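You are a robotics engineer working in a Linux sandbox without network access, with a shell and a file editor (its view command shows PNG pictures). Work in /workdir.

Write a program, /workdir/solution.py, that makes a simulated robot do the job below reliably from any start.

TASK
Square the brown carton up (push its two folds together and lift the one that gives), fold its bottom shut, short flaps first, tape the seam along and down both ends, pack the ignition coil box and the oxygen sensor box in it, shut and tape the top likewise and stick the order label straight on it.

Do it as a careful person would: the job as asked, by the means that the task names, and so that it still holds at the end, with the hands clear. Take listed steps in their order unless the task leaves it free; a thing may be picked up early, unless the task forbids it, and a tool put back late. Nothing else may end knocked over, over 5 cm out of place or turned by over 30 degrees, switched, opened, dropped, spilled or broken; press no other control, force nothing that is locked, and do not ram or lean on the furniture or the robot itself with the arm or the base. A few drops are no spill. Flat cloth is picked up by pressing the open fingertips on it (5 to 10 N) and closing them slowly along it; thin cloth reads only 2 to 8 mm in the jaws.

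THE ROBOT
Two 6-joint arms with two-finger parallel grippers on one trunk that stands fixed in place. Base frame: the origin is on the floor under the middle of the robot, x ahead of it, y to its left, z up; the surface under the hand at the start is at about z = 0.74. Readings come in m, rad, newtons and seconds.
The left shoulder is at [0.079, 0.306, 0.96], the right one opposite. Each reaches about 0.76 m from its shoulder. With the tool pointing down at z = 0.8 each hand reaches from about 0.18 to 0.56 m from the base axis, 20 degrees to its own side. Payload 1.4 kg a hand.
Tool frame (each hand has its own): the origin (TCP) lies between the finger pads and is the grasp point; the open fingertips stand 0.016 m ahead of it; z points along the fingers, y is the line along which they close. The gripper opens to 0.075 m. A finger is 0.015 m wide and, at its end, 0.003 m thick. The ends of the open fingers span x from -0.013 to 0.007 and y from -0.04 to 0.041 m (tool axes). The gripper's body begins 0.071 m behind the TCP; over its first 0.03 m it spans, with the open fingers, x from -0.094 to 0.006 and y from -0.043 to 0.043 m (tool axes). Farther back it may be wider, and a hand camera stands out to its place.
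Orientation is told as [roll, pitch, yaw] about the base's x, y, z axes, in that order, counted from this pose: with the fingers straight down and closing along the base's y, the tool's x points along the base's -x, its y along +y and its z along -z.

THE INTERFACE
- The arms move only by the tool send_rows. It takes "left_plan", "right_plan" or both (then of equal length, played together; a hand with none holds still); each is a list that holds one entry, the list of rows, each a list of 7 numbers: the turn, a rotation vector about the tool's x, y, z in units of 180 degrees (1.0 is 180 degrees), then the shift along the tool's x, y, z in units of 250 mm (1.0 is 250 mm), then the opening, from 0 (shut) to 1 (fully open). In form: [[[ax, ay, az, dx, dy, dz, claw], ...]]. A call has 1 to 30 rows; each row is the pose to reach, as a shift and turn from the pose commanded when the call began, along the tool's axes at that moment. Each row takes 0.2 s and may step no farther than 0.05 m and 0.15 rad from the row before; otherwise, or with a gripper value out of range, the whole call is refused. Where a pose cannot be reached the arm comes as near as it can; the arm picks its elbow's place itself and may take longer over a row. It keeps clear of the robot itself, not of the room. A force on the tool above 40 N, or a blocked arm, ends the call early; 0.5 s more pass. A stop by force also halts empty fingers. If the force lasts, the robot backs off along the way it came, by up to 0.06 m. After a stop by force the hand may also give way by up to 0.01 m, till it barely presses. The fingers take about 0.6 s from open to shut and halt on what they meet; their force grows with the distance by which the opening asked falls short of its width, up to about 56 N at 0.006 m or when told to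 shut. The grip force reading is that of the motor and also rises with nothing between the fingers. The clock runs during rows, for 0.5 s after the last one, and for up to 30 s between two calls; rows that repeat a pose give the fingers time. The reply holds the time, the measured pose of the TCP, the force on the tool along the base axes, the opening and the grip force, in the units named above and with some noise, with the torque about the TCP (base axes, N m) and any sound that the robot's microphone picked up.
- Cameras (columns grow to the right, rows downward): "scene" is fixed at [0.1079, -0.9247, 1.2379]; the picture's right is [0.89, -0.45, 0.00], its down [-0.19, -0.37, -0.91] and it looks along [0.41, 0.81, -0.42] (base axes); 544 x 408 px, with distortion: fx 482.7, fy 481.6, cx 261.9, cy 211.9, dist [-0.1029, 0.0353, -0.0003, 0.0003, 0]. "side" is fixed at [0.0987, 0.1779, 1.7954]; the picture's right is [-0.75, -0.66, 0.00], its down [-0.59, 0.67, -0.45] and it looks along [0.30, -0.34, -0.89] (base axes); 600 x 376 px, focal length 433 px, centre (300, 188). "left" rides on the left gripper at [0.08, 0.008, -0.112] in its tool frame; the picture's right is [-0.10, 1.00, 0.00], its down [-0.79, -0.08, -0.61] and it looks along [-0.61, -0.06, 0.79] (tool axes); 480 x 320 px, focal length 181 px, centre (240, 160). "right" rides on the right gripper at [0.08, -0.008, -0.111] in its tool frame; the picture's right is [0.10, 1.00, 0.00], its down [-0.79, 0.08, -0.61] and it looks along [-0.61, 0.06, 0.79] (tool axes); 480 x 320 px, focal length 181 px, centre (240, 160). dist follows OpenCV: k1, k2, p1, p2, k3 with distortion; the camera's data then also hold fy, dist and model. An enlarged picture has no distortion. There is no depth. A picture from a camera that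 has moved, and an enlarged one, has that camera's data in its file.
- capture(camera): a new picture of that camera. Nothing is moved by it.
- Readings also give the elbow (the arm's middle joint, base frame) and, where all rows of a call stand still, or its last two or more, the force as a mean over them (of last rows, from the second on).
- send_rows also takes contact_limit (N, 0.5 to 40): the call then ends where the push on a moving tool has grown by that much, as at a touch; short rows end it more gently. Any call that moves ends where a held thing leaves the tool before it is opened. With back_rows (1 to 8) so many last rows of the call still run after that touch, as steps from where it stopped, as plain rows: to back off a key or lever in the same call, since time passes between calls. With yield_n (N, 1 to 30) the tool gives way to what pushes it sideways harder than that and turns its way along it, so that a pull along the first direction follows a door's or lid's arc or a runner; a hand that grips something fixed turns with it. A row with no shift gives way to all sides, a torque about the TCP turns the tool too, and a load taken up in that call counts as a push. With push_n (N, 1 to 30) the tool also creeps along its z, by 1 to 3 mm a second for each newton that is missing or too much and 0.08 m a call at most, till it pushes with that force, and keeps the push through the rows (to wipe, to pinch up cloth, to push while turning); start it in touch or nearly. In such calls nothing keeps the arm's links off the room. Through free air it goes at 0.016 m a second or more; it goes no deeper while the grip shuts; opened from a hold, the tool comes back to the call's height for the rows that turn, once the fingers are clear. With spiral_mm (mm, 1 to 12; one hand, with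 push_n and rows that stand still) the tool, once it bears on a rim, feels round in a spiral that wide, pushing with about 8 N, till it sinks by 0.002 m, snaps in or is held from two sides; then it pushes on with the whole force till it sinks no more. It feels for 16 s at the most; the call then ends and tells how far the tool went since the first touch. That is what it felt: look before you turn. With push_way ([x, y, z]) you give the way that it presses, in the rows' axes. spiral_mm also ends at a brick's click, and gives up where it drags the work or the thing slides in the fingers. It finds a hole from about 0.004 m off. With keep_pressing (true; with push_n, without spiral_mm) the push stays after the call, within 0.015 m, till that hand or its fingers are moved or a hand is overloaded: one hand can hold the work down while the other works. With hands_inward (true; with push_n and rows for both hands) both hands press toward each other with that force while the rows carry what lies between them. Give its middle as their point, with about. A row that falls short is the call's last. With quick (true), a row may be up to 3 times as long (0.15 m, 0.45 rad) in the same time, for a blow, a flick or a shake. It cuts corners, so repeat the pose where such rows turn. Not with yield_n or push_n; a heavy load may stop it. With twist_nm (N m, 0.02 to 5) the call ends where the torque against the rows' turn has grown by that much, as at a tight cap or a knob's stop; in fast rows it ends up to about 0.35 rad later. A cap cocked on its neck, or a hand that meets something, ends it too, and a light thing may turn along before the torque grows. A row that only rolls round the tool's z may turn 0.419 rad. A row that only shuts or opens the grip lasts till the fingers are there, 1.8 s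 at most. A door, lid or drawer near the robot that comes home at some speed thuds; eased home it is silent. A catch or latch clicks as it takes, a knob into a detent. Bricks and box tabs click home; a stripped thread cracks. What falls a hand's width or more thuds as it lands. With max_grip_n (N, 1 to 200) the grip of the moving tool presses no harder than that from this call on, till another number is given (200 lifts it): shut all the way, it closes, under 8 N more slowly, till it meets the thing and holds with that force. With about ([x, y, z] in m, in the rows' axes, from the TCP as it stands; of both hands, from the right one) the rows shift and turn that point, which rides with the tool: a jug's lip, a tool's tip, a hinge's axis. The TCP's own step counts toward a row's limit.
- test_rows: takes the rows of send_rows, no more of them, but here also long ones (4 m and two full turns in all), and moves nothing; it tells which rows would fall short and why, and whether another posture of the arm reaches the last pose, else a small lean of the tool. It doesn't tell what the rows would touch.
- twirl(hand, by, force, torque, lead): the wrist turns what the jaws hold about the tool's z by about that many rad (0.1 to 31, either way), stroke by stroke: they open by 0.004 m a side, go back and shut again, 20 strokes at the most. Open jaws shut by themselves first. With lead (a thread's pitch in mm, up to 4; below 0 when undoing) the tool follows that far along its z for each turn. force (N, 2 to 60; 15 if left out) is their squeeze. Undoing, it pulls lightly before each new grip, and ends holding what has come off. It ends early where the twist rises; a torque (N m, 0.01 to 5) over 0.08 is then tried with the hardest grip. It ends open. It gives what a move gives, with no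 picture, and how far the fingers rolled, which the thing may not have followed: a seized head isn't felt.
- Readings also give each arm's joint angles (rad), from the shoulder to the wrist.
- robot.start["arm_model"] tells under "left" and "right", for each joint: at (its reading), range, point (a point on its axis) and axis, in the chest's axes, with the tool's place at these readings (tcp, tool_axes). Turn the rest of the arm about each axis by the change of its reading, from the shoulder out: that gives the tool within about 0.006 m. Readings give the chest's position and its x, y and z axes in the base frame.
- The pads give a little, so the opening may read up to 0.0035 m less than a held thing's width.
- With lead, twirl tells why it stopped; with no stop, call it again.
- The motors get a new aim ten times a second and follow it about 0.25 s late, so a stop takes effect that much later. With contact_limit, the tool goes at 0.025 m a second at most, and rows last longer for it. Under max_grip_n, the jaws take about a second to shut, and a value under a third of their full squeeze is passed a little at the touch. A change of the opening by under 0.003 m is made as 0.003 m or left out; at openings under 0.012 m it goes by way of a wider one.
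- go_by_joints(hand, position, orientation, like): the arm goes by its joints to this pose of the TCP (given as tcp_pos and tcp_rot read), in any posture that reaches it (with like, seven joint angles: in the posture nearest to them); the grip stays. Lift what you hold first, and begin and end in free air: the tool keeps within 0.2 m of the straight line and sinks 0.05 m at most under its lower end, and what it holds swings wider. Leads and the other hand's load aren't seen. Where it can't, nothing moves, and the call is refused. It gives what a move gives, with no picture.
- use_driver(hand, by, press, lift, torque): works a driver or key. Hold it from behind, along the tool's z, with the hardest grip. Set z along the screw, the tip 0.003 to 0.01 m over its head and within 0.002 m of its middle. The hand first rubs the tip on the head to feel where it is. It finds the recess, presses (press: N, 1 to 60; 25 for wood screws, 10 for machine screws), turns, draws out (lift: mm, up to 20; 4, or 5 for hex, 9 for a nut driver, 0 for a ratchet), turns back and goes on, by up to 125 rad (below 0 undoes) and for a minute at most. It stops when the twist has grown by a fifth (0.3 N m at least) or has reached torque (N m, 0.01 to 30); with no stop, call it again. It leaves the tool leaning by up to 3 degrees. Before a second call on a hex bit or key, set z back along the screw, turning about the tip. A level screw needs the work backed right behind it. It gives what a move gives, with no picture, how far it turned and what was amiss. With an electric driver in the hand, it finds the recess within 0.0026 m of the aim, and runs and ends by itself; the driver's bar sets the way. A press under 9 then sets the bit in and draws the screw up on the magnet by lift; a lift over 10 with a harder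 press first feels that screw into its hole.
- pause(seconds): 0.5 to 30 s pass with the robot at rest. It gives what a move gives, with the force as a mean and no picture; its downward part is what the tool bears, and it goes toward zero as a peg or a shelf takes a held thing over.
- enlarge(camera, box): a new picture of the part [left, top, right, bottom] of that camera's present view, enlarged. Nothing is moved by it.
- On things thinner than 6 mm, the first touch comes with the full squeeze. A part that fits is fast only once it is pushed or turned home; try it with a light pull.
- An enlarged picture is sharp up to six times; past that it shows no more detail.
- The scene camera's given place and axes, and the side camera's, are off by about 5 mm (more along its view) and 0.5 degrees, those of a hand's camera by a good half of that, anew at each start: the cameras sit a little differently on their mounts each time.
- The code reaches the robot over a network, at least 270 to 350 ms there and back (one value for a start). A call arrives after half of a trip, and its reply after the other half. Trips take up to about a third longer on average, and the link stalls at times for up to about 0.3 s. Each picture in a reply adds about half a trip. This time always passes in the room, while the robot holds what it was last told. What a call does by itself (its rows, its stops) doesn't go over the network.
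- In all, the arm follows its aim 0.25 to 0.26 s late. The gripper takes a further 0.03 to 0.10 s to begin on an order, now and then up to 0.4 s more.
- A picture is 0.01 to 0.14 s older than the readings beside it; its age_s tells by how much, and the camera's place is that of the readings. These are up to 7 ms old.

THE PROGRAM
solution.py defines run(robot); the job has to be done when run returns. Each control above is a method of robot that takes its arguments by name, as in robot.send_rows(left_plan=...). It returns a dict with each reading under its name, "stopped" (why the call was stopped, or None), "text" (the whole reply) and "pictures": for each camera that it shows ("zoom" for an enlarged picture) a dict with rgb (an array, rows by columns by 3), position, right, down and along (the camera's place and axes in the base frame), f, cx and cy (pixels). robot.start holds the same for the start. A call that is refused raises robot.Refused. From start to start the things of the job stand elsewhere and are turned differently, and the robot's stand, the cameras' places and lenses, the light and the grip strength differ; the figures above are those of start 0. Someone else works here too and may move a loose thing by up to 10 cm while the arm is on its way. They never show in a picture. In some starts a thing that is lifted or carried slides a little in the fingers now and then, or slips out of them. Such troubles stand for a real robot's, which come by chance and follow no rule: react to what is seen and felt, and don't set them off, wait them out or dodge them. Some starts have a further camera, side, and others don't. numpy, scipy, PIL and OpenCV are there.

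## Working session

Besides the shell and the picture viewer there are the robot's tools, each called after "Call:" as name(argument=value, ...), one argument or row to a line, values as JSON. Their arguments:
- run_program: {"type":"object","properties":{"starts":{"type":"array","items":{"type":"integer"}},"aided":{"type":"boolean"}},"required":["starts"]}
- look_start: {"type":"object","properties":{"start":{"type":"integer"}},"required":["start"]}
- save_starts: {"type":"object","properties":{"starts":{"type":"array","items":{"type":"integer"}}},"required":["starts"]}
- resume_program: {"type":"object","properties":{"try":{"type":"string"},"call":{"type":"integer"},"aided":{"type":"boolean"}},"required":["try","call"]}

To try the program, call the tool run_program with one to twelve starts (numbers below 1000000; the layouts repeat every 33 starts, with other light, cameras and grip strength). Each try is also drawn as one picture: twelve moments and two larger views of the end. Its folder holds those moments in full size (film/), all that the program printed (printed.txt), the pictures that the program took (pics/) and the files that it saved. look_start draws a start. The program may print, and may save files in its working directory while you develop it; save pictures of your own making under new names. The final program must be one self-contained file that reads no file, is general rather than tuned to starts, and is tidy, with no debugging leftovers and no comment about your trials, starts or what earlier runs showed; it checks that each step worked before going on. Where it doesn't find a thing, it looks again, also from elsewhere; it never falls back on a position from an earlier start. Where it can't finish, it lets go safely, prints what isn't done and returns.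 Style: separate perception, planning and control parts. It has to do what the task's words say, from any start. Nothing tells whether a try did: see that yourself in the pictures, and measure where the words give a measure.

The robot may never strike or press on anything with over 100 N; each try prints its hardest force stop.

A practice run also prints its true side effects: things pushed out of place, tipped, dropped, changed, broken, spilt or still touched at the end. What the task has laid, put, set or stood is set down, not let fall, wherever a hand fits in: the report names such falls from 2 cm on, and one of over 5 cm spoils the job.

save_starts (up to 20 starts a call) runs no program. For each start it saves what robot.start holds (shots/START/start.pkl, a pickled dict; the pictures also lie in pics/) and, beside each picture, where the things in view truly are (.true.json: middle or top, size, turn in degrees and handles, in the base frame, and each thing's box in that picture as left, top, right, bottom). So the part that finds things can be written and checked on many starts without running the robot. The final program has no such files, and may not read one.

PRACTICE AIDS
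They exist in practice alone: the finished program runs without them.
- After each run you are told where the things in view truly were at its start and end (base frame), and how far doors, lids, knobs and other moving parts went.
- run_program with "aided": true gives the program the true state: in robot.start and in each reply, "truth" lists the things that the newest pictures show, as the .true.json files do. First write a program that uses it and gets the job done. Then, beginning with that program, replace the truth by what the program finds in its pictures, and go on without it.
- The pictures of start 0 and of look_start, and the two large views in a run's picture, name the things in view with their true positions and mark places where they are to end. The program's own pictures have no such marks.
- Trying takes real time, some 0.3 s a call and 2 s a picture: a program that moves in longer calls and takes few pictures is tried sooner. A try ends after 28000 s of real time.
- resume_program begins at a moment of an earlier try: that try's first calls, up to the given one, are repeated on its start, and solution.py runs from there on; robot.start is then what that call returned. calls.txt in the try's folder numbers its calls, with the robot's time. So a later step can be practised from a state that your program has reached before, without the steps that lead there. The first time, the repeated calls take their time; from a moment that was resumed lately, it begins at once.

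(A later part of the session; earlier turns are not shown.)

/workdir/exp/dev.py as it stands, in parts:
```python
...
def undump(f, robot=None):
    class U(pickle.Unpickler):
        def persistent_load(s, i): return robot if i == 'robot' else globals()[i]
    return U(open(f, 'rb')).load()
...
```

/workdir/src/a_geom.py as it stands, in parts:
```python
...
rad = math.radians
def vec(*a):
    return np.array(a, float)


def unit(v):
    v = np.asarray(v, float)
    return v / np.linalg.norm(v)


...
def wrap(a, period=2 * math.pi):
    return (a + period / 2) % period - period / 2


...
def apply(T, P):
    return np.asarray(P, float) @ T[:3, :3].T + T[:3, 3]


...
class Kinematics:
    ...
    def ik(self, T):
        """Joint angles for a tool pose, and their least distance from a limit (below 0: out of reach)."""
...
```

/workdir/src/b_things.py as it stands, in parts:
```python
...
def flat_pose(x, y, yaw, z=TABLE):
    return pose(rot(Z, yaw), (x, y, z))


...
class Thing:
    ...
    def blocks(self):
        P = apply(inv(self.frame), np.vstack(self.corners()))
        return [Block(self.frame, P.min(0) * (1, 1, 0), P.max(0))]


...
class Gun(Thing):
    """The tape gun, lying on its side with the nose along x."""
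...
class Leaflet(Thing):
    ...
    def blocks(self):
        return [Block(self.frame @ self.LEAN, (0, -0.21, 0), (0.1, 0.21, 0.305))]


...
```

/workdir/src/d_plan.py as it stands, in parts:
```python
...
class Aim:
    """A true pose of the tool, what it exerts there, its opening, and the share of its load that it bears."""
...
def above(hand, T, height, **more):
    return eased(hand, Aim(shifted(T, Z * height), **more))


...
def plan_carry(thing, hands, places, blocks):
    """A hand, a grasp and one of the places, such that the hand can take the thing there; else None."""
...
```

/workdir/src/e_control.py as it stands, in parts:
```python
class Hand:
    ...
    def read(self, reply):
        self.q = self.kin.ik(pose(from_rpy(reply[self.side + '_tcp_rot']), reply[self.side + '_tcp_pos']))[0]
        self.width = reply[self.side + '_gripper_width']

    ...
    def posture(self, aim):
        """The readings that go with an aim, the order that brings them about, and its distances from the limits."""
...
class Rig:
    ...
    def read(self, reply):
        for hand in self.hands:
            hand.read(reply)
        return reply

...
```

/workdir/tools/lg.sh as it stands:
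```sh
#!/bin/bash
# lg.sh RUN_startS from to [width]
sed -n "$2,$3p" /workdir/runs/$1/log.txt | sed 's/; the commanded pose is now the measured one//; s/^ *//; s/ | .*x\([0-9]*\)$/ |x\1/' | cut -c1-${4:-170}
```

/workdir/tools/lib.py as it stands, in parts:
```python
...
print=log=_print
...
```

```bash
cd /workdir; for s in 2 7 8 10 24; do echo "== $s"; grep -n ' lt=\| rt=\| ft=\| bt=' runs/062_start$s/log.txt | head -4 | sed 's/  */ /g' | cut -c1-210; done; tools/lg.sh 062_start2 163 180 220
```

```text
== 2
69: . 177 c82 square_up:1621 |l [439 -23 743] e[4 14 -3] F[2 4 3] w0.0 |r [424 -223 888] e[-3 -13 0] F[1 -5 10] w8.3 C[441 -152 744] -95 t1 lw=104 lt=4
175: . 584 c223 pinch:1783 |l [403 -2 897] e[-3 -1 -3] F[-3 7 -2] w0.0 |r [446 -214 900] e[-4 1 0] F[0 -7 -1] w0.0 C[484 -102 929] -80 t171 lw=89 lt=3
176: . 594 c225 pinch:1783 |l [421 -88 853] e[6 -8 23] F[3 -1 0] w0.0 |r [467 -340 834] e[-3 2 4] F[-3 1 0] w0.0 C[475 -190 792] -85 t90 lw=89 lt=27
177: . 596 c226 pinch:1783 |l [384 -31 938] e[0 -1 -2] F[2 -1 0] w0.0 |r [460 -398 939] e[-3 2 -1] F[4 -3 1] w0.0 C[475 -190 792] -85 t90 lw=89 lt=24
== 7
58: . 149 c71 square_up:1621 |l [423 -27 744] e[3 11 -0] F[1 5 4] w0.0 |r [423 -237 890] e[1 -19 3] F[-0 -8 12] w8.3 C[430 -142 743] -92 t1 lw=96 lt=3
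== 8
111: . 215 c113 square_up:1621 |l [416 -31 739] e[3 9 -2] F[-0 4 3] w0.0 |r [426 -228 886] e[-1 -14 1] F[1 -4 9] w8.2 C[425 -158 744] -90 t1 lw=104 lt=6
130: . 245 c125 grip_board:1650 |r [354 -142 905] e[-1 -4 1] F[1 -0 1] w2.6 C[437 -122 743] -89 t2 lw=84 bb=-11 ft=2
244: . 506 c217 tape:1745 |l [362 -71 923] e[-5 1 3] F[-1 1 20] w30.7 C[366 -169 866] -39 t90 lw=90 fb=90 rb=90 bb=90 lb=90 bt=2
247: . 518 c219 tape:1748 |r [446 -123 1119] e[-1 -6 -4] F[2 -1 0] w21.8 C[366 -169 866] -39 t90 lw=90 fb=90 rb=90 bb=90 lb=90 bt=2
== 10
50: . 133 c59 square_up:1621 |l [408 -17 742] e[2 12 -3] F[1 5 2] w0.0 |r [415 -223 891] e[2 -16 2] F[-0 -6 10] w8.1 C[421 -137 744] -90 t1 lw=100 lt=5
213: . 722 c275 fold_short:1671 |r [418 -283 811] e[-0 -4 3] F[-1 2 5] w0.0 C[489 -202 792] -78 t90 lw=89 rt=127
214: . 751 c277 fold_short:1677 |r [417 -276 941] e[-1 -1 0] F[-1 -1 -1] w0.0 C[489 -202 792] -78 t90 lw=89 rt=76
215: m44 ok carton [405 -220] [11.6 91.0 0.3 77.3 0.2 2.8] E[-9 -2 0] -0 t90 lw=89 rt=76 | le59/61 ri75/75 si55/55 x1
== 24
95: . 232 c115 square_up:1621 |l [419 -20 741] e[0 11 -1] F[-0 4 3] w0.0 |r [453 -237 890] e[13 -26 4] F[0 -6 11] w8.2 C[438 -129 743] -84 t1 lw=90 lt=6
105: . 262 c127 grip_board:1650 |r [350 -150 903] e[-2 -4 -0] F[1 -0 1] w2.7 C[435 -117 743] -85 t2 lw=82 bb=-11 ft=2
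201: . 648 c256 pinch:1783 |l [427 -107 888] e[13 -27 58] F[1 -4 4] w0.0 |r [468 -340 832] e[-2 2 2] F[-3 2 0] w0.0 C[515 -58 898] -80 t177 lw=89 ft=10
202: . 650 c257 pinch:1783 |l [385 -28 939] e[1 2 -1] F[2 -1 -1] w0.0 |r [457 -398 937] e[-6 2 -3] F[-1 0 -1] w0.0 C[500 -47 895] -96 t180 lw=89 ft=2
m36 ok carton [417 -108] [52.3 90.0 90.0 90.0 90.0 90.0] E[-6 3 -1] 0 t90 lw=89 fb=90 rb=90 bb=90 lb=90 |x8
TAPE 35 36 41 51 47 46 45 42 41 40 39 39 41 43 48 61 0 -0
STEP 11 turn the carton t=548 call=209 real=1093
. 554 c210 turn_carton:1772 |l [337 24 976] e[-0 2 0] F[2 -0 1] w0.0 C[374 -171 866] -38 t90 lw=89 fb=90 rb=90 bb=90 lb=90
. 558 c211 turn_carton:1772 |r [498 -238 976] e[2 1 -0] F[2 -0 1] w0.0 C[374 -171 866] -38 t90 lw=89 fb=90 rb=90 bb=90 lb=90
m37 ok carton [418 -109] [52.2 90.0 90.0 90.0 90.0 90.0] E[-5 2 -1] 0 t90 lw=89 fb=90 rb=90 bb=90 lb=90 |x13
. 569 c216 turn_carton:1775 |l [430 71 942] e[0 -0 -4] F[0 -0 -1] w0.0 |r [406 -290 945] e[-1 -0 -1] F[-3 0 -1] w0.0 C[341 -127 866] -78 t90 lw=89 fb=90 rb=90 bb=90 lb=90
STEP 12 turn it over t=569 call=216 real=1124
. 572 c217 flip:1787 |l [359 41 890] e[-1 1 -0] F[2 -0 -0] w0.0 C[341 -127 866] -78 t90 lw=89 fb=90 rb=90 bb=90 lb=90
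. 576 c218 flip:1787 |r [439 -268 888] e[2 0 -2] F[0 0 0] w0.0 C[341 -127 866] -78 t90 lw=89 fb=90 rb=90 bb=90 lb=90
m38 ok carton [408 -112] [11.5 90.0 90.0 90.0 90.0 90.0] E[-8 0 -1] -0 t90 lw=89 fb=90 rb=90 bb=90 lb=90 |x6
. 580 c222 pinch:1783 |l [363 10 830] e[0 -0 -0] F[-1 -0 1] w0.0 |r [410 -243 829] e[-4 -1 -1] F[1 -1 -1] w0.0 C[341 -127 866] -78 t90 lw=89 fb=90 rb=90 bb=90 lb=90
. 584 c223 pinch:1783 |l [403 -2 897] e[-3 -1 -3] F[-3 7 -2] w0.0 |r [446 -214 900] e[-4 1 0] F[0 -7 -1] w0.0 C[484 -102 929] -80 t171 lw=89 lt=3
. 594 c225 pinch:1783 |l [421 -88 853] e[6 -8 23] F[3 -1 0] w0.0 |r [467 -340 834] e[-3 2 4] F[-3 1 0] w0.0 C[475 -190 792] -85 t90 lw=89 lt=27
. 596 c226 pinch:1783 |l [384 -31 938] e[0 -1 -2] F[2 -1 0] w0.0 |r [460 -398 939] e[-3 2 -1] F[4 -3 1] w0.0 C[475 -190 792] -85 t90 lw=89 lt=24
m39 ok carton [390 -194] [5.3 90.0 1.5 1.0 -0.0 23.2] E[-8 5 0] 0 t90 lw=89 lt=24 |x11
STEP 13 pack the first box t=596 call=229 real=1182
. 602 c230 watch:1438 |r [330 -287 1025] e[-3 1 1] F[0 -2 0] w75.0 C[475 -190 792] -85 t90 lw=89 lt=24
```

```bash
cd /workdir; tools/lg.sh 062_start24 188 222 200; for s in 7 8 10; do echo == $s; grep 'pinch:1783' runs/062_start$s/log.txt | sed 's/  */ /g; s/lw=.*lb=90//' | cut -c1-170; done
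```

```text
m45 ok carton [417 -103] [51.2 90.0 90.0 90.0 90.0 90.0] E[-4 0 -1] 0 t90 lw=89 fb=90 rb=90 bb=90 lb=90 |x9
TAPE 42 40 41 52 45 44 42 39 38 36 35 35 36 39 43 -0 0 -1
STEP 11 turn the carton t=601 call=240 real=1181
. 607 c241 turn_carton:1772 |l [341 29 976] e[1 0 0] F[1 -1 1] w0.0 C[372 -163 866] -39 t90 lw=89 fb=90 rb=90 bb=90 lb=90
. 611 c242 turn_carton:1772 |r [492 -235 972] e[-1 0 -4] F[3 1 1] w0.0 C[372 -163 866] -39 t90 lw=89 fb=90 rb=90 bb=90 lb=90
m46 ok carton [419 -102] [50.7 90.0 90.0 90.0 90.0 90.0] E[-2 1 -1] -0 t90 lw=89 fb=90 rb=90 bb=90 lb=90 |x11
. 622 c247 turn_carton:1775 |l [431 77 944] e[-0 -1 -2] F[-0 -0 -1] w0.0 |r [410 -281 950] e[3 1 4] F[-2 1 -0] w0.0 C[339 -119 866] -78 t90 lw=89 fb=90 rb=90 bb=90 lb=90
STEP 12 turn it over t=622 call=247 real=1213
. 625 c248 flip:1787 |l [361 46 890] e[-1 -2 -0] F[3 -0 -0] w0.0 C[339 -119 866] -78 t90 lw=89 fb=90 rb=90 bb=90 lb=90
. 629 c249 flip:1787 |r [443 -262 893] e[5 -1 3] F[-2 1 0] w0.0 C[339 -119 866] -78 t90 lw=89 fb=90 rb=90 bb=90 lb=90
m47 ok carton [410 -106] [12.3 90.0 90.0 90.0 90.0 90.0] E[-4 -2 -1] 0 t90 lw=89 fb=90 rb=90 bb=90 lb=90 |x6
. 633 c253 pinch:1783 |l [363 17 831] e[-0 1 1] F[-2 1 1] w0.0 |r [415 -237 828] e[-3 -1 -2] F[0 -1 -0] w0.0 C[339 -119 866] -78 t90 lw=89 fb=90 rb=90 bb=90 lb=90
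. 637 c254 pinch:1783 |l [405 5 899] e[-1 1 -1] F[-0 1 -2] w0.0 |r [447 -201 901] e[-6 8 1] F[2 -3 -1] w0.0 C[490 -87 898] -79 t177 lw=89
. 648 c256 pinch:1783 |l [427 -107 888] e[13 -27 58] F[1 -4 4] w0.0 |r [468 -340 832] e[-2 2 2] F[-3 2 0] w0.0 C[515 -58 898] -80 t177 lw=89 ft=10
. 650 c257 pinch:1783 |l [385 -28 939] e[1 2 -1] F[2 -1 -1] w0.0 |r [457 -398 937] e[-6 2 -3] F[-1 0 -1] w0.0 C[500 -47 895] -96 t180 lw=89 ft=2
m48 NO carton [423 -215] [12.0 90.0 0.0 0.0 0.0 0.0] E[-75 -84 -26] 18 t180 lw=89 ft=2 |x4
m49 ok carton [454 -49] [1.8 82.8 62.5 -18.1 9.3 23.7] E[-7 -4 -26] 8 t180 lw=89 ft=2 |x2
STEP 13 pack the first box t=650 call=260 real=1270
. 661 c261 watch:1438 |r [330 -287 1023] e[-2 1 -1] F[2 -0 1] w74.7 C[500 -47 895] -96 t180 lw=89 ft=2
. 666 c262 take:1509 |l [436 175 855] e[1 1 -0] F[0 -0 0] w74.9 C[500 -47 895] -96 t180 lw=89 ft=2
m50 ok coil [433 187] [-93.4] E[-7 1] -0 t0 |x0
. 670 c266 take:1512 |l [432 178 766] e[-0 1 1] F[1 -0 -0] w74.9 C[500 -47 895] -96 t180 lw=89 ft=2
. 674 c267 take:1513 |l [434 178 766] e[1 -0 1] F[-0 -0 2] w51.1 C[500 -47 895] -96 t180 lw=89 ft=2
. 675 c268 take:1518 |l [432 178 794] e[-0 1 -1] F[1 -1 -4] w51.1 C[500 -47 895] -96 t180 lw=89 ft=2
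. 675 c268 put:1526 |l [432 179 793] e[-1 1 -2] F[1 -1 -4] w51.1 C[500 -47 895] -96 t180 lw=89 ft=2
PRINT Trying to pack the first box: a pose is out of the left hand's reach [('pack', 1811), ('carry', 1540), ('put', 1526), ('travel', 1431)]
. 680 c269 let_go:1472 |l [432 178 941] e[-0 -0 -3] F[-0 -0 -4] w51.1 C[500 -47 895] -96 t180 lw=89 ft=2
. 684 c270 put:1526 |l [435 178 795] e[2 0 -1] F[-1 -0 -3] w51.1 C[500 -47 895] -96 t180 lw=89 ft=2
. 686 c271 put:1527 |l [428 178 766] e[-4 0 3] F[-2 1 6] w51.1 C[500 -47 895] -96 t180 lw=89 ft=2
. 687 c272 release:1521 |l [430 178 767] e[-2 0 3] F[-0 2 2] w75.0 C[500 -47 895] -96 t180 lw=89 ft=2
. 689 c273 put:1530 |l [427 178 844] e[-6 0 -1] F[-2 -0 -1] w75.0 C[500 -47 895] -96 t180 lw=89 ft=2
. 693 c274 look_round:1462 |l [308 177 1088] e[-3 3 -1] F[0 0 -1] w75.0 C[500 -47 895] -96 t180 lw=89 ft=2
. 696 c275 look_round:1462 |r [320 -428 1049] e[-0 -2 -1] F[-1 1 -0] w74.7 C[500 -47 895] -96 t180 lw=89 ft=2
. 700 c280 look_round:1462 |l [359 -16 1058] e[0 -5 1] F[-2 2 -1] w75.0 C[500 -47 895] -96 t180 lw=89 ft=2
. 702 c281 look_round:1462 |r [371 -443 1035] e[-1 1 0] F[-1 2 -2] w74.7 C[500 -47 895] -96 t180 lw=89 ft=2
== 7
 . 545 c211 pinch:1783 |l [362 13 831] e[-1 -0 1] F[-1 1 1] w0.0 |r [414 -239 827] e[-2 0 -3] F[2 -2 -0] w0.0 C[344 -121 866] -78 t90 
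 . 550 c212 pinch:1783 |l [401 0 898] e[-5 -2 -2] F[-2 7 -2] w0.0 |r [450 -212 895] e[-1 -0 -5] F[1 -8 -2] w0.0 C[459 -101 962] -76 t166 lw=89
 . 560 c214 pinch:1783 |l [411 -81 829] e[-3 -1 -1] F[2 -1 -1] w0.0 |r [469 -340 833] e[-1 2 3] F[-3 3 1] w0.0 C[496 -203 792] -77 t90 lw=89
 . 562 c215 pinch:1783 |l [381 -31 940] e[-3 -1 0] F[2 -1 0] w0.0 |r [461 -398 938] e[-1 2 -2] F[-1 2 -1] w0.0 C[496 -203 792] -77 t90 lw=89
== 8
 . 615 c251 pinch:1783 |l [353 10 829] e[-3 2 -1] F[-1 1 0] w0.0 |r [417 -242 829] e[-0 0 -1] F[-1 1 0] w0.0 C[334 -129 866] -76 t90 
 . 619 c252 pinch:1783 |l [397 -3 900] e[-3 -2 -0] F[-3 8 -2] w0.0 |r [450 -212 896] e[-1 1 -4] F[1 -7 -2] w0.0 C[475 -98 931] -76 t155 lw=90
 . 629 c254 pinch:1783 |l [413 -78 828] e[-2 2 -2] F[1 -2 0] w0.0 |r [469 -341 830] e[-2 1 -0] F[-3 3 2] w0.0 C[489 -202 792] -79 t90 lw=90
 . 631 c255 pinch:1783 |l [382 -29 940] e[-2 1 0] F[2 -0 -1] w0.0 |r [460 -399 934] e[-3 1 -6] F[-1 2 -1] w0.0 C[489 -202 792] -79 t90 lw=90
== 10
 . 540 c198 pinch:1783 |l [366 15 831] e[1 -0 1] F[-1 1 2] w0.0 |r [418 -238 826] e[-3 -1 -4] F[2 -2 -1] w0.0 C[346 -119 866] -78 t90 
 . 545 c199 pinch:1783 |l [407 3 899] e[-1 -1 -1] F[-2 6 -3] w0.0 |r [452 -209 895] e[-3 0 -5] F[2 -8 -2] w0.0 C[466 -97 961] -76 t170 lw=89
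 . 555 c201 pinch:1783 |l [414 -80 828] e[-0 -0 -2] F[1 -0 -1] w0.0 |r [470 -341 831] e[-1 1 1] F[1 -1 0] w0.0 C[487 -202 792] -78 t90 lw=89
 . 557 c202 pinch:1783 |l [383 -32 940] e[-1 -2 -0] F[-0 -0 -1] w0.0 |r [460 -399 938] e[-2 1 -2] F[3 -3 1] w0.0 C[487 -202 792] -78 t90 lw=89
```

```bash
cd /workdir; ls runs/062_start8 | grep -v '^m[0-9]\|^s[0-9]'; ls runs | tail -14 | tr '\n' ' '; grep -n 'left the tool' runs/062_start*/log.txt | grep PRINT | sed 's/PRINT Trying to//; s/runs.062_//; s/log.txt//' | cut -c1-200; grep -h -o "heard: [^']*" runs/062_start*/log.txt | sort | uniq -c | sort -rn | head
```

```text
calls.txt
film
film.png
log.txt
pics
printed.txt
solution.py
058_start13 059_start13 060_start13 061_start13 062_start1 062_start10 062_start17 062_start2 062_start24 062_start29 062_start3 062_start4 062_start7 062_start8 start2/:203: pack the first box: stopped in row 3 (right hand): the held thing left the tool; the commanded pose is now the measured one [('pack', 1820), ('go', 1426), ('move', 1379), ('play', 1950)]
start24/:332: pack the first box: stopped in row 13 (right hand): the held thing left the tool; the commanded pose is now the measured one [('pack', 1820), ('go', 1426), ('move', 1379), ('play', 1950)
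start24/:363: pack the second box: stopped in row 1 (left hand): the held thing left the tool; the commanded pose is now the measured one [('pack', 1811), ('carry', 1540), ('put', 1526), ('travel', 14
start24/:396: pack the second box: stopped in row 4 (left hand): the held thing left the tool; the commanded pose is now the measured one [('pack', 1811), ('carry', 1540), ('put', 1526), ('travel', 14
start29/:2206: pack the first box: stopped in row 4 (right hand): the held thing left the tool; the commanded pose is now the measured one [('pack', 1813), ('take', 1518), ('go', 1426), ('move', 1379)
start29/:2230: pack the first box: stopped in row 1 (right hand): the held thing left the tool; the commanded pose is now the measured one [('pack', 1814), ('travel', 1431), ('travel', 1394), ('play',
start3/:1543: pack the first box: stopped in row 21 (right hand): the held thing left the tool; the commanded pose is now the measured one [('pack', 1814), ('travel', 1431), ('travel', 1394), ('play',
     15 heard: rip, rip
     10 heard: rip
      6 heard: snap
      5 heard: rip, snap
      5 heard: rip, rip, rip
      3 heard: snap, rip
      3 heard: rip, rip, snap
      2 heard: thud, thud
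      2 heard: rip, rip, rip, rip
      1 heard: thud
```

```bash
cd /workdir; tools/lg.sh 062_start8 22 60 190
```

```text
. 50 c25 release:1521 |r [456 -682 754] e[1 1 1] F[-0 2 -0] w74.9 C[452 -275 742] -105 t0 lw=2
. 52 c26 put:1530 |r [454 -680 829] e[-1 2 -6] F[-2 3 -1] w74.9 C[452 -275 742] -105 t0 lw=2
m9 ok gun [490 -645] [27.7] E[1 4] 3 t0 |x1
STEP 2 make room t=52 call=29 real=96
. 58 c30 watch:1438 |r [332 -286 1023] e[-1 2 -1] F[0 -1 0] w74.9 C[452 -275 742] -105 t0 lw=2
. 61 c31 take:1509 |l [389 83 855] e[-1 1 2] F[-0 1 1] w74.9 C[452 -275 742] -105 t0 lw=2
m10 ok coil [392 84] [-91.2] E[-2 2] -0 t0 |x6
. 64 c35 take:1512 |l [393 84 762] e[1 0 -1] F[-0 0 0] w74.9 C[452 -275 742] -105 t0 lw=2
. 69 c36 take:1513 |l [395 83 761] e[3 -0 -2] F[-1 0 0] w50.9 C[452 -275 742] -105 t0 lw=2
. 70 c37 take:1518 |l [393 85 787] e[0 1 -6] F[0 -1 -3] w50.9 C[452 -275 742] -105 t0 lw=2
. 75 c38 put:1526 |l [401 141 792] e[1 1 -1] F[0 1 -2] w50.9 C[452 -275 742] -105 t0 lw=2
. 77 c39 put:1527 |l [399 141 761] e[-2 1 -0] F[0 1 -0] w50.9 C[452 -275 742] -105 t0 lw=2
. 79 c40 release:1521 |l [401 140 761] e[-0 0 -0] F[-1 0 1] w74.9 C[452 -275 742] -105 t0 lw=2
. 81 c41 put:1530 |l [402 140 842] e[1 0 -1] F[0 -0 -1] w74.9 C[452 -275 742] -105 t0 lw=2
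m11 ok coil [397 140] [-14.4] E[-2 -2] 1 t0 |x0
. 86 c45 take:1509 |l [475 -80 851] e[-0 -1 2] F[1 0 0] w74.9 C[452 -275 742] -105 t0 lw=2
m12 ok sensor [472 -75] [-52.8] E[-4 -0] 0 t0 |x1
. 89 c49 take:1512 |l [476 -78 761] e[1 1 2] F[-2 0 1] w74.9 C[452 -275 742] -105 t0 lw=2
. 93 c50 take:1513 |l [474 -77 757] e[-1 2 -2] F[-2 2 0] w43.9 C[452 -275 742] -105 t0 lw=2
. 95 c51 take:1518 |l [473 -77 779] e[-2 2 -9] F[-0 0 -2] w43.9 C[452 -275 742] -105 t0 lw=2
. 100 c52 put:1526 |l [578 109 815] e[15 -6 27] F[-1 0 6] w43.9 C[452 -275 742] -105 t0 lw=2
. 102 c53 put:1527 |l [567 116 784] e[4 1 27] F[-3 3 15] w44.2 C[452 -275 742] -105 t0 lw=2
. 104 c54 release:1521 |l [548 124 737] e[-14 9 -20] F[-3 1 7] w74.9 C[452 -275 742] -105 t0 lw=2
. 106 c55 put:1530 |l [545 127 807] e[-17 11 -32] F[-2 -0 -1] w74.9 C[452 -275 742] -105 t0 lw=2
m13 NO sensor [560 120] [-60.0] E[-8 9] -5 t46 |x3
m14 NO sensor [571 99] [-60.0] E[3 -12] -5 t46 |x2
PRINT Trying to make room: the oxygen sensor box is not to be seen [('make_room', 1588), ('carry', 1541), ('confirm', 1449), ('see', 1443)]
. 109 c58 let_go:1476 |l [525 138 781] e[-20 11 -26] F[-2 0 1] w74.9 C[452 -275 742] -105 t0 lw=2
. 110 c59 let_go:1477 |l [524 137 781] e[-21 10 -26] F[-1 0 -0] w74.9 C[452 -275 742] -105 t0 lw=2
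. 113 c60 let_go:1478 |l [524 152 846] e[-13 6 -32] F[-0 -1 -1] w74.9 C[452 -275 742] -105 t0 lw=2
. 116 c61 look_round:1462 |l [311 178 1035] e[-3 5 -19] F[1 -0 1] w74.9 C[452 -275 742] -105 t0 lw=2
. 119 c62 look_round:1462 |r [319 -426 1050] e[-1 0 0] F[-1 -0 -1] w74.9 C[452 -275 742] -105 t0 lw=2
. 124 c67 look_round:1462 |l [356 20 1057] e[1 1 -3] F[-1 1 -2] w74.9 lw=2
. 126 c68 look_round:1462 |r [373 -445 1034] e[-0 -1 -1] F[-0 3 -1] w74.9 lw=2
m15 ok carton [428 -346] [-14.9 2.8 -0.0 -0.0 0.0 -0.0] E[-4 1 1] lw=2 |x1
m16 ok coil [397 142] [-14.5] E[-2 -0] 1 t0 |x1
m17 ok sensor [574 108] [-49.5] E[6 -3] 6 t46 |x1
m18 ok label [616 21] [-40.8] E[-5 1] 0 t0 |x1
m19 ok gun [489 -645] [27.5] E[0 4] 2 t0 |x1
```

```bash
cd /workdir; f(){ tools/lg.sh $1 $2 $3 150 | sed 's/ C\[.*//' | grep -v 'stops so far'; }; f 062_start24 355 364; echo; f 062_start24 389 397; echo; f 062_start3 1528 1543; grep -n 'sensor' runs/062_start24/log.txt | sed -n 1,30p | grep ' m[0-9]' | sed 's/ | .*//; s/  */ /g' | cut -c1-90 | tail -12
```

```text
. 1149 c423 watch:1438 |r [332 -289 1019] e[-1 -1 -5] F[2 -2 2] w74.9
. 1152 c424 take:1509 |l [533 195 857] e[1 -0 4] F[1 -1 2] w75.0
m109 ok sensor [554 199] [2.0] E[-7 2] 1 t0 |x1
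. 1155 c428 take:1512 |l [529 200 762] e[-1 1 -0] F[-1 -1 0] w75.0
. 1159 c429 take:1513 |l [529 199 760] e[-2 0 -2] F[-1 0 1] w43.9
. 1161 c430 take:1518 |l [532 199 794] e[2 1 2] F[1 1 -2] w45.2
TEXT send_rows ['stopped in row 1 (left hand): the held thing left the tool']
. 1164 c432 put:1526 |l [539 201 802] e[-1 -0 -1] F[-0 0 0] w0.6
PRINT Trying to pack the second box: stopped in row 1 (left hand): the held thing left the tool [('pack', 1811), ('carry', 1540), ('put', 1526), ('tra
. 1165 c433 let_go:1476 |l [538 199 801] e[-1 -2 -0] F[2 -0 -1] w0.6

. 1229 c464 take:1509 |l [527 191 855] e[1 -4 3] F[1 -0 2] w74.7
m120 ok sensor [548 199] [2.5] E[-7 2] 1 t0 |x1
. 1233 c468 take:1512 |l [524 200 762] e[-0 1 -0] F[1 0 1] w74.7
. 1237 c469 take:1513 |l [522 200 760] e[-2 1 -2] F[-0 -0 0] w43.9
. 1239 c470 take:1518 |l [522 201 789] e[-3 2 -4] F[-1 1 -2] w43.9
TEXT send_rows ['stopped in row 4 (left hand): the held thing left the tool']
. 1242 c472 put:1526 |l [572 291 848] e[0 0 -0] F[2 -0 0] w0.6
PRINT Trying to pack the second box: stopped in row 4 (left hand): the held thing left the tool [('pack', 1811), ('carry', 1540), ('put', 1526), ('tra
. 1243 c473 let_go:1476 |l [571 293 847] e[-1 2 -1] F[1 -0 -1] w0.6

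m485 NO carton [257 -441] [69.8 92.7 4.0 -4.0 32.0 -4.0] E[-18 16 50] 89 t0 lw=74 |x2
. 4432 c1353 watch:1438 |l [361 254 1026] e[0 -0 -0] F[1 1 -0] w74.8
. 4438 c1354 take:1509 |r [349 155 845] e[13 -12 -3] F[-0 -2 1] w75.0
m486 ok sensor [342 165] [-45.0] E[-1 -1] 0 t0 |x3
. 4441 c1357 take:1512 |r [341 169 754] e[2 0 -4] F[-2 -4 0] w75.0
. 4446 c1358 take:1513 |r [340 167 745] e[2 -1 -13] F[2 2 1] w43.9
. 4447 c1359 take:1518 |r [337 162 778] e[-1 -6 -10] F[3 4 -1] w43.9
. 4455 c1361 pack:1814 |r [505 -400 1015] e[0 0 -0] F[-1 -0 0] w0.0
PRINT Trying to pack the first box: stopped in row 21 (right hand): the held thing left the tool [('pack', 1814), ('travel', 1431), ('travel', 1394), 
411: m126 ok sensor [568 234] [7.2] E[-7 3] 0 t0
426: m128 NO sensor [568 234] [7.2]
427: m129 NO sensor [205 83] [0.0]
433: m133 NO sensor [568 234] [7.2]
434: m134 NO sensor [205 55] [-45.0]
437: m135 NO sensor [568 234] [7.2]
438: m136 NO sensor [195 -355] [-15.0]
441: m137 NO sensor [568 234] [7.2]
442: m138 NO sensor [215 -155] [-30.0]
452: m140 NO sensor [568 234] [7.2]
453: m141 NO sensor [245 285] [0.0]
459: m145 NO sensor [568 234] [7.2]
```

```bash
cd /workdir; for s in 2 7 8 10 17 24; do echo == $s; grep 'tape:17[45]\|TAPE' runs/062_start$s/log.txt | grep -v '|l' | sed 's/  */ /g; s/ lw=.*//; s/^ . [0-9]* c[0-9]* tape://; s/w21.[0-9] //; s/|r \[[-0-9 ]*\]//' | head -12 | cut -c1-90 | paste - - - - - - | sed 's/\t/ /g'; done; grep -n 'def tape(self' runs/062_start2/solution.py
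```

```text
== 2
1742  e[3 -1 -6] F[4 -1 -4] C[375 -170 866] -38 t90 1748  e[0 -3 -5] F[3 -1 1] C[374 -171 866] -38 t90 1752  e[1 0 4] F[1 -0 -4] C[374 -171 866] -38 t90 1754  e[32 -37 38] F[-0 1 1] C[374 -171 866] -38 t90 1756  e[0 -1 5] F[-1 -1 -8] C[374 -171 866] -38 t90  TAPE 35 36 41 51 47 46 45 42 41 40 39 39 41 43 48 61 0 -0
1742  e[-7 -1 4] F[2 -0 -4] C[466 -59 793] -39 t90 1748  e[0 -2 -5] F[1 -1 0] w21.8 1752  e[1 -2 1] F[-0 -0 -3] w21.8 1754  e[-2 2 9] F[-8 5 -4] w22.1 1756  e[-0 -1 2] F[-2 -1 -5] w21.8  TAPE 43 41 40 45 39 37 36 35 34 34 35 37 40 42 46 57 57 11
== 7
1742  e[-3 1 -6] F[4 -2 -2] C[377 -165 866] -38 t90 1748  e[1 -5 -5] F[1 -1 1] C[377 -165 866] -38 t90 1752  e[2 -5 -1] F[0 0 -2] C[377 -165 866] -38 t90 1754  e[-1 -2 7] F[-6 4 -4] w22.1 C[377 -165 866] -38 t90 1756  e[0 -2 0] F[-2 -0 -7] C[378 -165 866] -38 t90  TAPE 54 nan 58 46 43 41 39 36 33 30 27 28 29 30 35 62 60 60
== 8
1742  e[5 0 -3] F[3 -0 -3] C[366 -169 866] -39 t90 1748  e[-1 -6 -4] F[2 -1 0] C[366 -169 866] -39 t90 1752  e[2 -3 5] F[0 -0 -2] C[365 -170 866] -39 t90 1754  e[33 -40 36] F[0 -0 1] C[365 -170 866] -39 t90 1756  e[-2 -3 2] F[-2 -1 -6] C[365 -170 866] -39 t90  TAPE 47 50 54 1 0 0 1 1 41 -0 -1 41 44 44 47 -1 0 0
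1742  e[-2 1 -5] F[2 0 -4] C[462 -57 792] -40 t90 1748  e[2 -5 -4] F[2 -0 0] C[462 -57 792] -40 t90 1752  e[2 0 3] F[0 -2 -4] C[462 -57 792] -40 t90 1754  e[33 -37 35] F[-0 0 1] C[463 -57 792] -40 t90 1756  e[2 -1 4] F[-1 0 -6] C[463 -57 792] -40 t90  TAPE 44 43 44 46 40 39 37 35 34 35 37 39 35 38 43 57 3 nan
== 10
1742  e[1 -0 -4] F[2 -0 -4] C[376 -163 866] -38 t90 1748  e[2 -4 -5] F[2 -1 1] C[376 -162 866] -38 t90 1752  e[1 -2 3] F[0 0 -2] C[376 -162 866] -38 t90 1754  e[33 -39 37] F[-1 -0 1] C[377 -163 866] -38 t90 1756  e[0 -1 3] F[-2 -0 -7] C[377 -163 866] -38 t90  TAPE 38 40 42 48 47 46 44 42 40 40 38 40 42 44 48 60 18 -0
1742  e[0 2 2] F[1 0 -4] C[467 -53 792] -40 t90 1748  e[4 -5 -5] F[2 -1 0] C[467 -53 792] -40 t90 1752  e[2 -2 -1] F[-1 1 -3] C[467 -53 792] -40 t90 1754  e[-2 2 3] F[-7 6 -4] w22.0 C[467 -53 792] -40 t90 1756  e[2 1 -2] F[-3 -0 -6] C[467 -53 792] -40 t90  TAPE 45 49 49 45 40 39 37 36 35 34 35 36 38 40 43 48 47 44
== 17
1742  e[-0 2 0] F[-0 0 -5] C[386 -166 866] -39 t90 1748  e[32 -39 -5] F[6 -4 -1] C[374 -156 873] -39 t88 1752  e[4 -7 16] F[-2 -2 0] C[365 -32 866] -46 t90 1754  e[25 -35 -3] F[-1 -1 -5] C[366 -32 866] -46 t90 1756  e[1 -1 -2] F[-1 1 -4] C[366 -32 866] -46 t90  TAPE 49 47 46 1 0 2 2 4 -3 -4 1 1 2 nan nan nan nan nan
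== 24
1742  e[1 1 -6] F[3 -1 -3] C[373 -163 866] -39 t90 1748  e[-2 -5 -7] F[2 -1 1] C[373 -162 866] -39 t90 1752  e[1 -2 6] F[0 -0 -3] C[372 -163 866] -39 t90 1754  e[32 -39 35] F[-1 -1 -0] C[372 -163 866] -39 t90 1756  e[-2 -4 6] F[-1 -0 -6] C[372 -163 866] -39 t90  TAPE 42 40 41 52 45 44 42 39 38 36 35 35 36 39 43 -0 0 -1
1731:    def tape(self):
```

```bash
cd /workdir; cp -r src old/src_062
cat tools/lib.py | head -30; cat > /tmp/a.py <<'E'
exec(open('/workdir/tools/lib.py').read())
LAY=pickle.load(open('/workdir/tools/layouts.pkl','rb'))
LAY[0]['things']['tape gun']=vec(.587,-.612,0); LAY[15]['things']['tape gun']=vec(.533,-.565,-.1)
for n in range(33):
    t=LAY[n]['things']; g=t['tape gun']; h=apply(flat_pose(*g),Gun.handle)[:2]-(.06,-.3)
    f=lambda s:'%.2f %5.2f %4.0f'%(s[0],s[1],math.degrees(s[2]))
    print('%2d'%n,f(g),'r%.2f'%np.linalg.norm(h),'rel%4.0f'%math.degrees(wrap(g[2]-math.atan2(h[1],h[0]))),'|',' | '.join(f(t[k]) for k in ('carton','coil','sensor','label feeder')),'| e%.2f'%LAY[n]['edge'][0,3])
E
python3 /tmp/a.py; tools/lg.sh 062_start2 908 926 150 | sed 's/ C\[.*//' | grep -v 'stops so far'; grep -m2 ' gun \[' runs/062_start2/log.txt | cut -c1-80
```

```text
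import sys,time,os; sys.path.insert(0,'/workdir/tools')
from util import *
for _f in sorted(glob.glob('/workdir/src/*.py'))+['/workdir/exp/dev.py']: exec(compile(open(_f).read(),_f,'exec'))
print=log=_print
_s=start(5); K={h:Kinematics(_s['arm_model'][h],np.array(_s['chest position'])) for h in('left','right')}
 0 0.59 -0.61    0 r0.57 rel  35 | 0.43 -0.31   39 | 0.30  0.01  -84 | 0.48  0.00 -116 | 0.65  0.01   16 | e0.23
 1 0.47 -0.53  -16 r0.42 rel  18 | 0.47 -0.25  -29 | 0.45  0.08 -153 | 0.69 -0.01 -177 | 0.68  0.14    7 | e0.29
 2 0.60 -0.69   27 r0.65 rel  67 | 0.48 -0.30  -38 | 0.46  0.00  -40 | 0.50  0.16   51 | 0.69  0.06  -23 | e0.33
 3 0.52 -0.53   10 r0.48 rel  42 | 0.50 -0.07   -6 | 0.39  0.32  121 | 0.35  0.15   93 | 0.51  0.23    1 | e0.27
 4 0.54 -0.38   17 r0.44 rel  32 | 0.39 -0.05  -11 | 0.36  0.20 -164 | 0.57  0.15   10 | 0.61  0.27   26 | e0.24
 5 0.51 -0.53   29 r0.49 rel  62 | 0.43 -0.26    4 | 0.30  0.12  -90 | 0.51  0.05 -115 | 0.62  0.16   14 | e0.26
 6 0.50 -0.46  -15 r0.42 rel   7 | 0.46 -0.07    9 | 0.45  0.22   29 | 0.65  0.10 -155 | 0.62  0.23   -4 | e0.31
 7 0.45 -0.68   12 r0.53 rel  63 | 0.40 -0.30  -58 | 0.33  0.00   90 | 0.45 -0.02 -178 | 0.53  0.13   -3 | e0.24
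 8 0.56 -0.68  -12 r0.58 rel  29 | 0.43 -0.35  -15 | 0.39  0.08   89 | 0.48 -0.07  127 | 0.62  0.02  -41 | e0.29
 9 0.49 -0.58  -10 r0.47 rel  27 | 0.42 -0.36  -25 | 0.35  0.02   74 | 0.47  0.01  106 | 0.61  0.01   30 | e0.27
10 0.43 -0.58   12 r0.44 rel  55 | 0.35 -0.24   -2 | 0.34  0.23  -71 | 0.37  0.06   12 | 0.48  0.22   10 | e0.23
11 0.38 -0.54    2 r0.37 rel  45 | 0.38 -0.12   22 | 0.28  0.22  -95 | 0.37  0.21  -94 | 0.49  0.26    9 | e0.23
12 0.58 -0.46    9 r0.50 rel  30 | 0.42 -0.17   31 | 0.31  0.17  -70 | 0.48  0.10  153 | 0.44  0.27   29 | e0.24
13 0.48 -0.48  -11 r0.41 rel  16 | 0.39 -0.22  -16 | 0.54  0.07  -91 | 0.32  0.15   83 | 0.42  0.24    7 | e0.19
14 0.52 -0.51    7 r0.47 rel  36 | 0.50 -0.16   -1 | 0.43  0.17   11 | 0.60  0.10 -152 | 0.61  0.23    0 | e0.31
15 0.53 -0.56   -6 r0.50 rel  27 | 0.48 -0.19   -6 | 0.29  0.04  -91 | 0.42  0.16  -53 | 0.62  0.15   22 | e0.25
16 0.44 -0.58  -23 r0.43 rel  17 | 0.44 -0.18    6 | 0.46  0.22  170 | 0.40  0.09  -17 | 0.67  0.14   24 | e0.29
17 0.58 -0.59   -2 r0.55 rel  31 | 0.51 -0.24   20 | 0.50  0.12 -113 | 0.67 -0.00 -137 | 0.66  0.19  -21 | e0.34
18 0.53 -0.53   -1 r0.48 rel  29 | 0.35 -0.15   27 | 0.49  0.07 -155 | 0.33  0.15   57 | 0.47  0.27   19 | e0.19
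19 0.51 -0.62   14 r0.53 rel  56 | 0.49 -0.32   29 | 0.41  0.01   77 | 0.47  0.22  108 | 0.63  0.11   25 | e0.28
20 0.52 -0.46  -16 r0.43 rel   6 | 0.50 -0.15  -27 | 0.37  0.20 -102 | 0.57  0.10 -164 | 0.48  0.30    9 | e0.30
21 0.40 -0.55   -9 r0.38 rel  33 | 0.37 -0.29    6 | 0.28  0.03 -103 | 0.44  0.03   38 | 0.58  0.11  -45 | e0.23
22 0.43 -0.50   20 r0.39 rel  55 | 0.41 -0.09   21 | 0.28  0.24  -96 | 0.49  0.22 -107 | 0.60  0.17  -34 | e0.21
23 0.62 -0.52   26 r0.58 rel  52 | 0.52 -0.24  -34 | 0.49  0.03  -32 | 0.45  0.25   20 | 0.64  0.14   14 | e0.33
24 0.57 -0.62   23 r0.58 rel  60 | 0.54 -0.16   77 | 0.38  0.10  -92 | 0.52  0.09  -91 | 0.59  0.09   -2 | e0.28
25 0.41 -0.65    3 r0.47 rel  55 | 0.40 -0.31  -23 | 0.43  0.20  117 | 0.42 -0.03 -132 | 0.55  0.07  -36 | e0.28
26 0.52 -0.52   13 r0.48 rel  43 | 0.46 -0.22  -10 | 0.43  0.09  173 | 0.44  0.21  152 | 0.66  0.15    5 | e0.29
27 0.43 -0.51   20 r0.40 rel  57 | 0.38 -0.23  -16 | 0.32  0.12 -111 | 0.52  0.07 -163 | 0.45  0.22   -6 | e0.24
28 0.66 -0.47    9 r0.58 rel  29 | 0.52 -0.16   26 | 0.39  0.19  -91 | 0.52  0.22  -10 | 0.63  0.30  -13 | e0.34
29 0.53 -0.64   -7 r0.54 rel  33 | 0.50 -0.36    0 | 0.36 -0.03   23 | 0.60 -0.01 -169 | 0.46  0.14   -9 | e0.25
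30 0.46 -0.45   15 r0.39 rel  41 | 0.36 -0.13   14 | 0.23  0.16  -77 | 0.38  0.15  -54 | 0.52  0.17  -16 | e0.19
31 0.62 -0.59    1 r0.59 rel  33 | 0.44 -0.33  -15 | 0.40  0.09  -75 | 0.39 -0.08   -4 | 0.52  0.16   28 | e0.29
32 0.53 -0.50  -11 r0.46 rel  16 | 0.49 -0.16  -24 | 0.43  0.26  -26 | 0.44  0.10    0 | 0.59  0.27  -24 | e0.28
STEP 21 put the gun back t=2037 call=785 real=3952
. 2042 c786 take:1509 |r [454 -698 855] e[2 -2 7] F[1 -0 1] w74.6
m132 ok gun [487 -659] [32.0] E[-5 3] 4 t0 |x5
. 2042 c789 take:1512 |r [454 -697 854] e[1 -1 6] F[1 -0 1] w74.6
PRINT Trying to put the gun back: a pose is out of the right hand's reach [('return_gun', 1568), ('carry', 1539), ('take', 1512), ('go', 1426)]
. 2045 c790 let_go:1476 |r [452 -692 848] e[-2 5 -6] F[0 -1 -0] w74.6
. 2047 c791 let_go:1477 |r [452 -693 848] e[-2 4 -6] F[2 -2 0] w74.6
. 2050 c792 let_go:1478 |r [409 -714 904] e[-2 4 -1] F[0 0 0] w74.6
. 2052 c793 look_round:1462 |l [309 176 1087] e[-1 1 -2] F[2 -1 1] w75.0
. 2056 c794 look_round:1462 |r [316 -424 1046] e[-3 2 -4] F[1 -1 1] w74.6
. 2060 c799 look_round:1462 |l [360 -10 1056] e[1 1 -1] F[-1 2 -1] w75.0
  m5 ok gun [591 -693] [26.5] | sc49/50 ri47/47 le12/13 si28/28 sc35/36 ri37/41 
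  m7 ok carton [473 -299] [-38.4 2.4 0.0 0.0 0.0 0.0] E[-9 2 1] lw=2 ; coil [448
```

```bash
cd /workdir; cat > /tmp/a.py <<'E'
exec(open('/workdir/tools/lib.py').read())
job,dev=undump('/workdir/runs/062_start2/s21.pkl')
h=job.right; g=job.gun; home=g.home; print(home,g.state,h.trim)
inward = unit(h.kin.base[:2] - home[:2])
pl=plan_carry(g,[h],[flat_pose(*home + (*inward * shift, rad(turn))) for shift, turn in ((0, 0), (0.015, 0), (0.015, -10), (0.015, 10), (0.025, -17), (0.025, 17))],job.blocks(g))
print(pl[1],pl[2])
for st in (g.state,vec(.487,-.659,rad(32))):
    T=flat_pose(*st)@pl[1]
    for a in (above(h,T,.09),above(h,T,.045),Aim(T)): print(h.kin.ik(a.T),h.posture(a)[2])
print(h.kin.range)
E
python3 /tmp/a.py; grep -n 'PRINT' runs/062_start2/log.txt | tail -4 | cut -c1-200;  grep ' gun \[' runs/062_start2/log.txt | tail -2 | cut -c1-80
```

```text
[ 0.592 -0.697  0.451] [ 0.484 -0.664  0.506] [ 0.001 -0.01  -0.003  0.012 -0.001 -0.003]
[[-0.616  0.     0.788 -0.055]
 [ 0.     1.    -0.    -0.013]
 [-0.788  0.    -0.616  0.029]
 [ 0.     0.     0.     1.   ]] [[ 0.988 -0.153  0.     0.572]
 [ 0.153  0.988  0.    -0.682]
 [ 0.     0.     1.     0.74 ]
 [ 0.     0.     0.     1.   ]]
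(array([-1.002,  1.186,  0.595,  1.21 ,  0.653, -1.466]), np.float64(0.15449377187818997)) [1.591 0.922 0.203 0.367 0.655 0.518]
(array([-1.   ,  1.274,  0.593,  1.157,  0.659, -1.465]), np.float64(0.15264729722900422)) [1.593 0.836 0.206 0.422 0.662 0.519]
(array([-0.998,  1.409,  0.492,  1.155,  0.666, -1.463]), np.float64(0.05208375846528712)) [1.595 0.714 0.134 0.44  0.669 0.521]
(array([-0.994,  1.211,  0.549,  1.254,  0.643, -1.538]), np.float64(0.10884699117116331)) [1.599 0.903 0.168 0.328 0.646 0.445]
(array([-0.992,  1.299,  0.546,  1.202,  0.65 , -1.536]), np.float64(0.10564405130651361)) [1.601 0.817 0.169 0.383 0.653 0.447]
(array([-0.988,  1.533,  0.24 ,  1.338,  0.664, -1.532]), np.float64(-0.24230409294156924)) [ 1.599  0.527 -0.244  0.189  0.661  0.446]
[[-2.583  3.019]
 [-1.536  2.059]
 [ 0.44   3.054]
 [-1.536  1.536]
 [ 0.035  3.107]
 [-2.059  2.059]]
655:PRINT Trying to fold the left top flap: the flap has sprung back [('fold_short', 1680)]
708:PRINT Trying to fold the left top flap: the flap has sprung back [('fold_short', 1680)]
913:PRINT Trying to put the gun back: a pose is out of the right hand's reach [('return_gun', 1568), ('carry', 1539), ('take', 1512), ('go', 1426)]
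953:PRINT Trying to put the gun back: the tape gun lay where no hand could grip it [('return_gun', 1568), ('carry', 1536)]
  m154 ok gun [479 -643] [13.1] E[-7 5] 4 t0 | ri61/76 sc58/58 si47/48 x7
  m155 ok gun [569 -681] [10.9] E[-8 2] 2 t0 | ri64/81 sc52/52 si29/29 x7
```

```bash
cd /workdir; n=$(grep -n 'not in the jaws' runs/062_start24/log.txt | head -1 | cut -d: -f1); tools/lg.sh 062_start24 $((n-5)) $((n+12)) 130 | sed 's/ C\[.*//' | grep -v 'look_round\|let_go'; grep -c 'has moved' runs/062_start*/log.txt | tr '\n' ' '; n=$(grep -n 'passed its limit' runs/062_start8/log.txt | head -1 | cut -d: -f1); tools/lg.sh 062_start8 $((n-5)) $((n+3)) 190
```

```text
. 58 c28 watch:1438 |r [332 -289 1021] e[-0 -0 -3] F[0 -1 0] w75.0
. 61 c29 take:1509 |l [379 105 857] e[1 1 4] F[-1 -0 0] w75.0
m10 ok coil [375 106] [-91.8] E[-5 1] 0 t0 |x5
. 64 c33 take:1512 |l [374 105 762] e[-1 -0 -1] F[2 -0 0] w75.0
. 70 c34 take:1513 |l [373 107 760] e[-2 2 -3] F[0 -0 1] w0.0
PRINT Trying to make room: the ignition coil box is not in the jaws [('make_room', 1588), ('carry', 1539), ('take', 1515)]
m11 ok carton [534 -159] [77.7 2.2 -0.0 0.0 0.0 -0.0] E[-3 1 -0] -0 t0 lw=2 |x2
m12 ok coil [456 146] [-89.2] E[-5 -2] 1 t0 |x5
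m13 ok sensor [516 92] [-91.5] E[-3 -1] -1 t0 |x2
m14 ok label [583 87] [-1.9] E[-6 0] 0 t0 |x2
m15 ok gun [488 -630] [26.8] E[-1 4] 3 t0 |x1
runs/062_start1/log.txt:0 runs/062_start10/log.txt:0 runs/062_start17/log.txt:0 runs/062_start2/log.txt:0 runs/062_start24/log.txt:0 runs/062_start29/log.txt:0 runs/062_start3/log.txt:0 runs/062_start4/log.txt:0 runs/062_start7/log.txt:0 runs/062_start8/log.txt:0 m21 ok carton [423 -208] [0.6 2.8 0.0 -0.0 0.0 -0.0] E[-3 2 1] 1 t0 lw=2 |x4
STEP 4 square the carton up t=147 call=79 real=250
. 152 c80 square_up:1613 |l [421 -12 824] e[-0 -2 -7] F[1 -1 -0] w0.0 C[425 -134 742] -90 t0 lw=2
. 155 c81 square_up:1614 |r [427 -408 834] e[2 0 -1] F[-2 2 -0] w7.9 C[425 -134 742] -90 t0 lw=2
m22 ok carton [421 -210] [0.8 2.8 0.0 -0.0 0.0 -0.0] E[-5 -1 1] 1 t0 lw=2 |x4
TEXT send_rows ['stops so far: 1, the hardest at 40 N', 'stopped in row 19 (right hand): the force on the tool passed its limit at 40 N (the readings are from after the stop)']
TEXT go_by_joints ['stops so far: 1, the hardest at 40 N']
TEXT go_by_joints ['stops so far: 1, the hardest at 40 N']
. 163 c87 square_up:1617 |l [417 -34 743] e[0 0 -0] F[1 1 -0] w0.0 |r [427 -397 745] e[0 -0 0] F[-1 -0 0] w7.9 C[425 -140 742] -90 t0 lw=2
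```

```bash
cd /workdir; n=$(grep -n '^STEP 20' runs/062_start8/log.txt | head -1 | cut -d: -f1); tools/lg.sh 062_start8 $n $((n+26)) 150 | sed 's/ C\[.*//' | grep -v 'look_round\|let_go\|stops so far'; for s in 2 10; do grep ' label \[' runs/062_start$s/log.txt | tail -3 | cut -c1-120; done
```

```text
STEP 20 stick the label on t=1358 call=563 real=2578
. 1363 c564 watch:1438 |r [336 -289 1025] e[3 -1 1] F[2 -0 1] w74.4
. 1368 c565 stick_label:1840 |l [554 74 867] e[-2 1 2] F[1 1 2] w36.0
m126 NO label [616 21] [-40.7] E[-5 1] 0 t0 |x6
m127 NO label [620 20] [-45.0] E[-1 0] -4 t0 |x6
PRINT Trying to stick the label on: the order label is not to be seen [('stick_label', 1841), ('confirm', 1449), ('see', 1443)]
m128 ok carton [412 -115] [50.4 89.7 58.8 90.0 88.4 84.1] E[-2 1 0] 0 t90 lw=90 ft=90 rt=90 bt=90 lt=90 |x1
m129 ok sensor [578 110] [-45.8] E[9 -2] 7 t46 |x1
m130 ok label [617 21] [-40.9] E[-4 1] 0 t0 |x2
m131 ok gun [485 -635] [31.6] E[1 4] 3 t0 |x1
m132 ok leaflet [740 -336] [-6.9] |x2
  m151 NO label [790 -140] [-60.0] E[400 9] -21 t0 | sc6/57 ri10/36 le9/32 si14/59 sc6/57 ri12/41 le4/29 si14/59 x2
  m152 NO label [678 65] [-23.1] E[288 214] 16 t0 | sc9/58 ri11/27 le19/53 si4/59 sc10/49 ri3/5 le13/27 si5/59 x1
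  m153 NO label [380 -150] [-30.0] E[-10 -1] 9 t0 | sc30/57 ri20/60 le0/44 si0/39 sc31/57 ri0/0 le0/10 si6/58 x14
  m56 ok label [471 221] [9.6] E[-9 -2] -0 t0 | le65/96 ri29/36 sc24/47 x6
  m57 ok label [383 -139] [-40.4] E[-7 -0] -0 t0 | le41/41 ri32/32 x1
  m58 ok label [383 -140] [-40.5] E[-7 -1] -0 t0 | le26/26 ri32/32 sc24/24 x1
```

```bash
cd /workdir; n=$(grep -n '^STEP 20' runs/062_start2/log.txt | head -1 | cut -d: -f1); tools/lg.sh 062_start2 $n $((n+28)) 150 | grep '^m'; python3 - <<'E'
import cv2,numpy as np
a=[cv2.imread('/workdir/runs/062_start%s.jpg'%f)[:427] for f in('8/m126','10/m056')]
cv2.imwrite('/workdir/view/a.png',cv2.resize(np.vstack(a),None,fx=.72,fy=.72,interpolation=cv2.INTER_AREA))
E
```

```text
m129 ok label [678 65] [-23.1] E[-8 6] -0 t0 |x26
m130 ok label [384 -145] [-39.1] E[-5 3] -0 t0 |x1
m131 ok label [384 -147] [-39.4] E[-6 2] -0 t0 |x0
```

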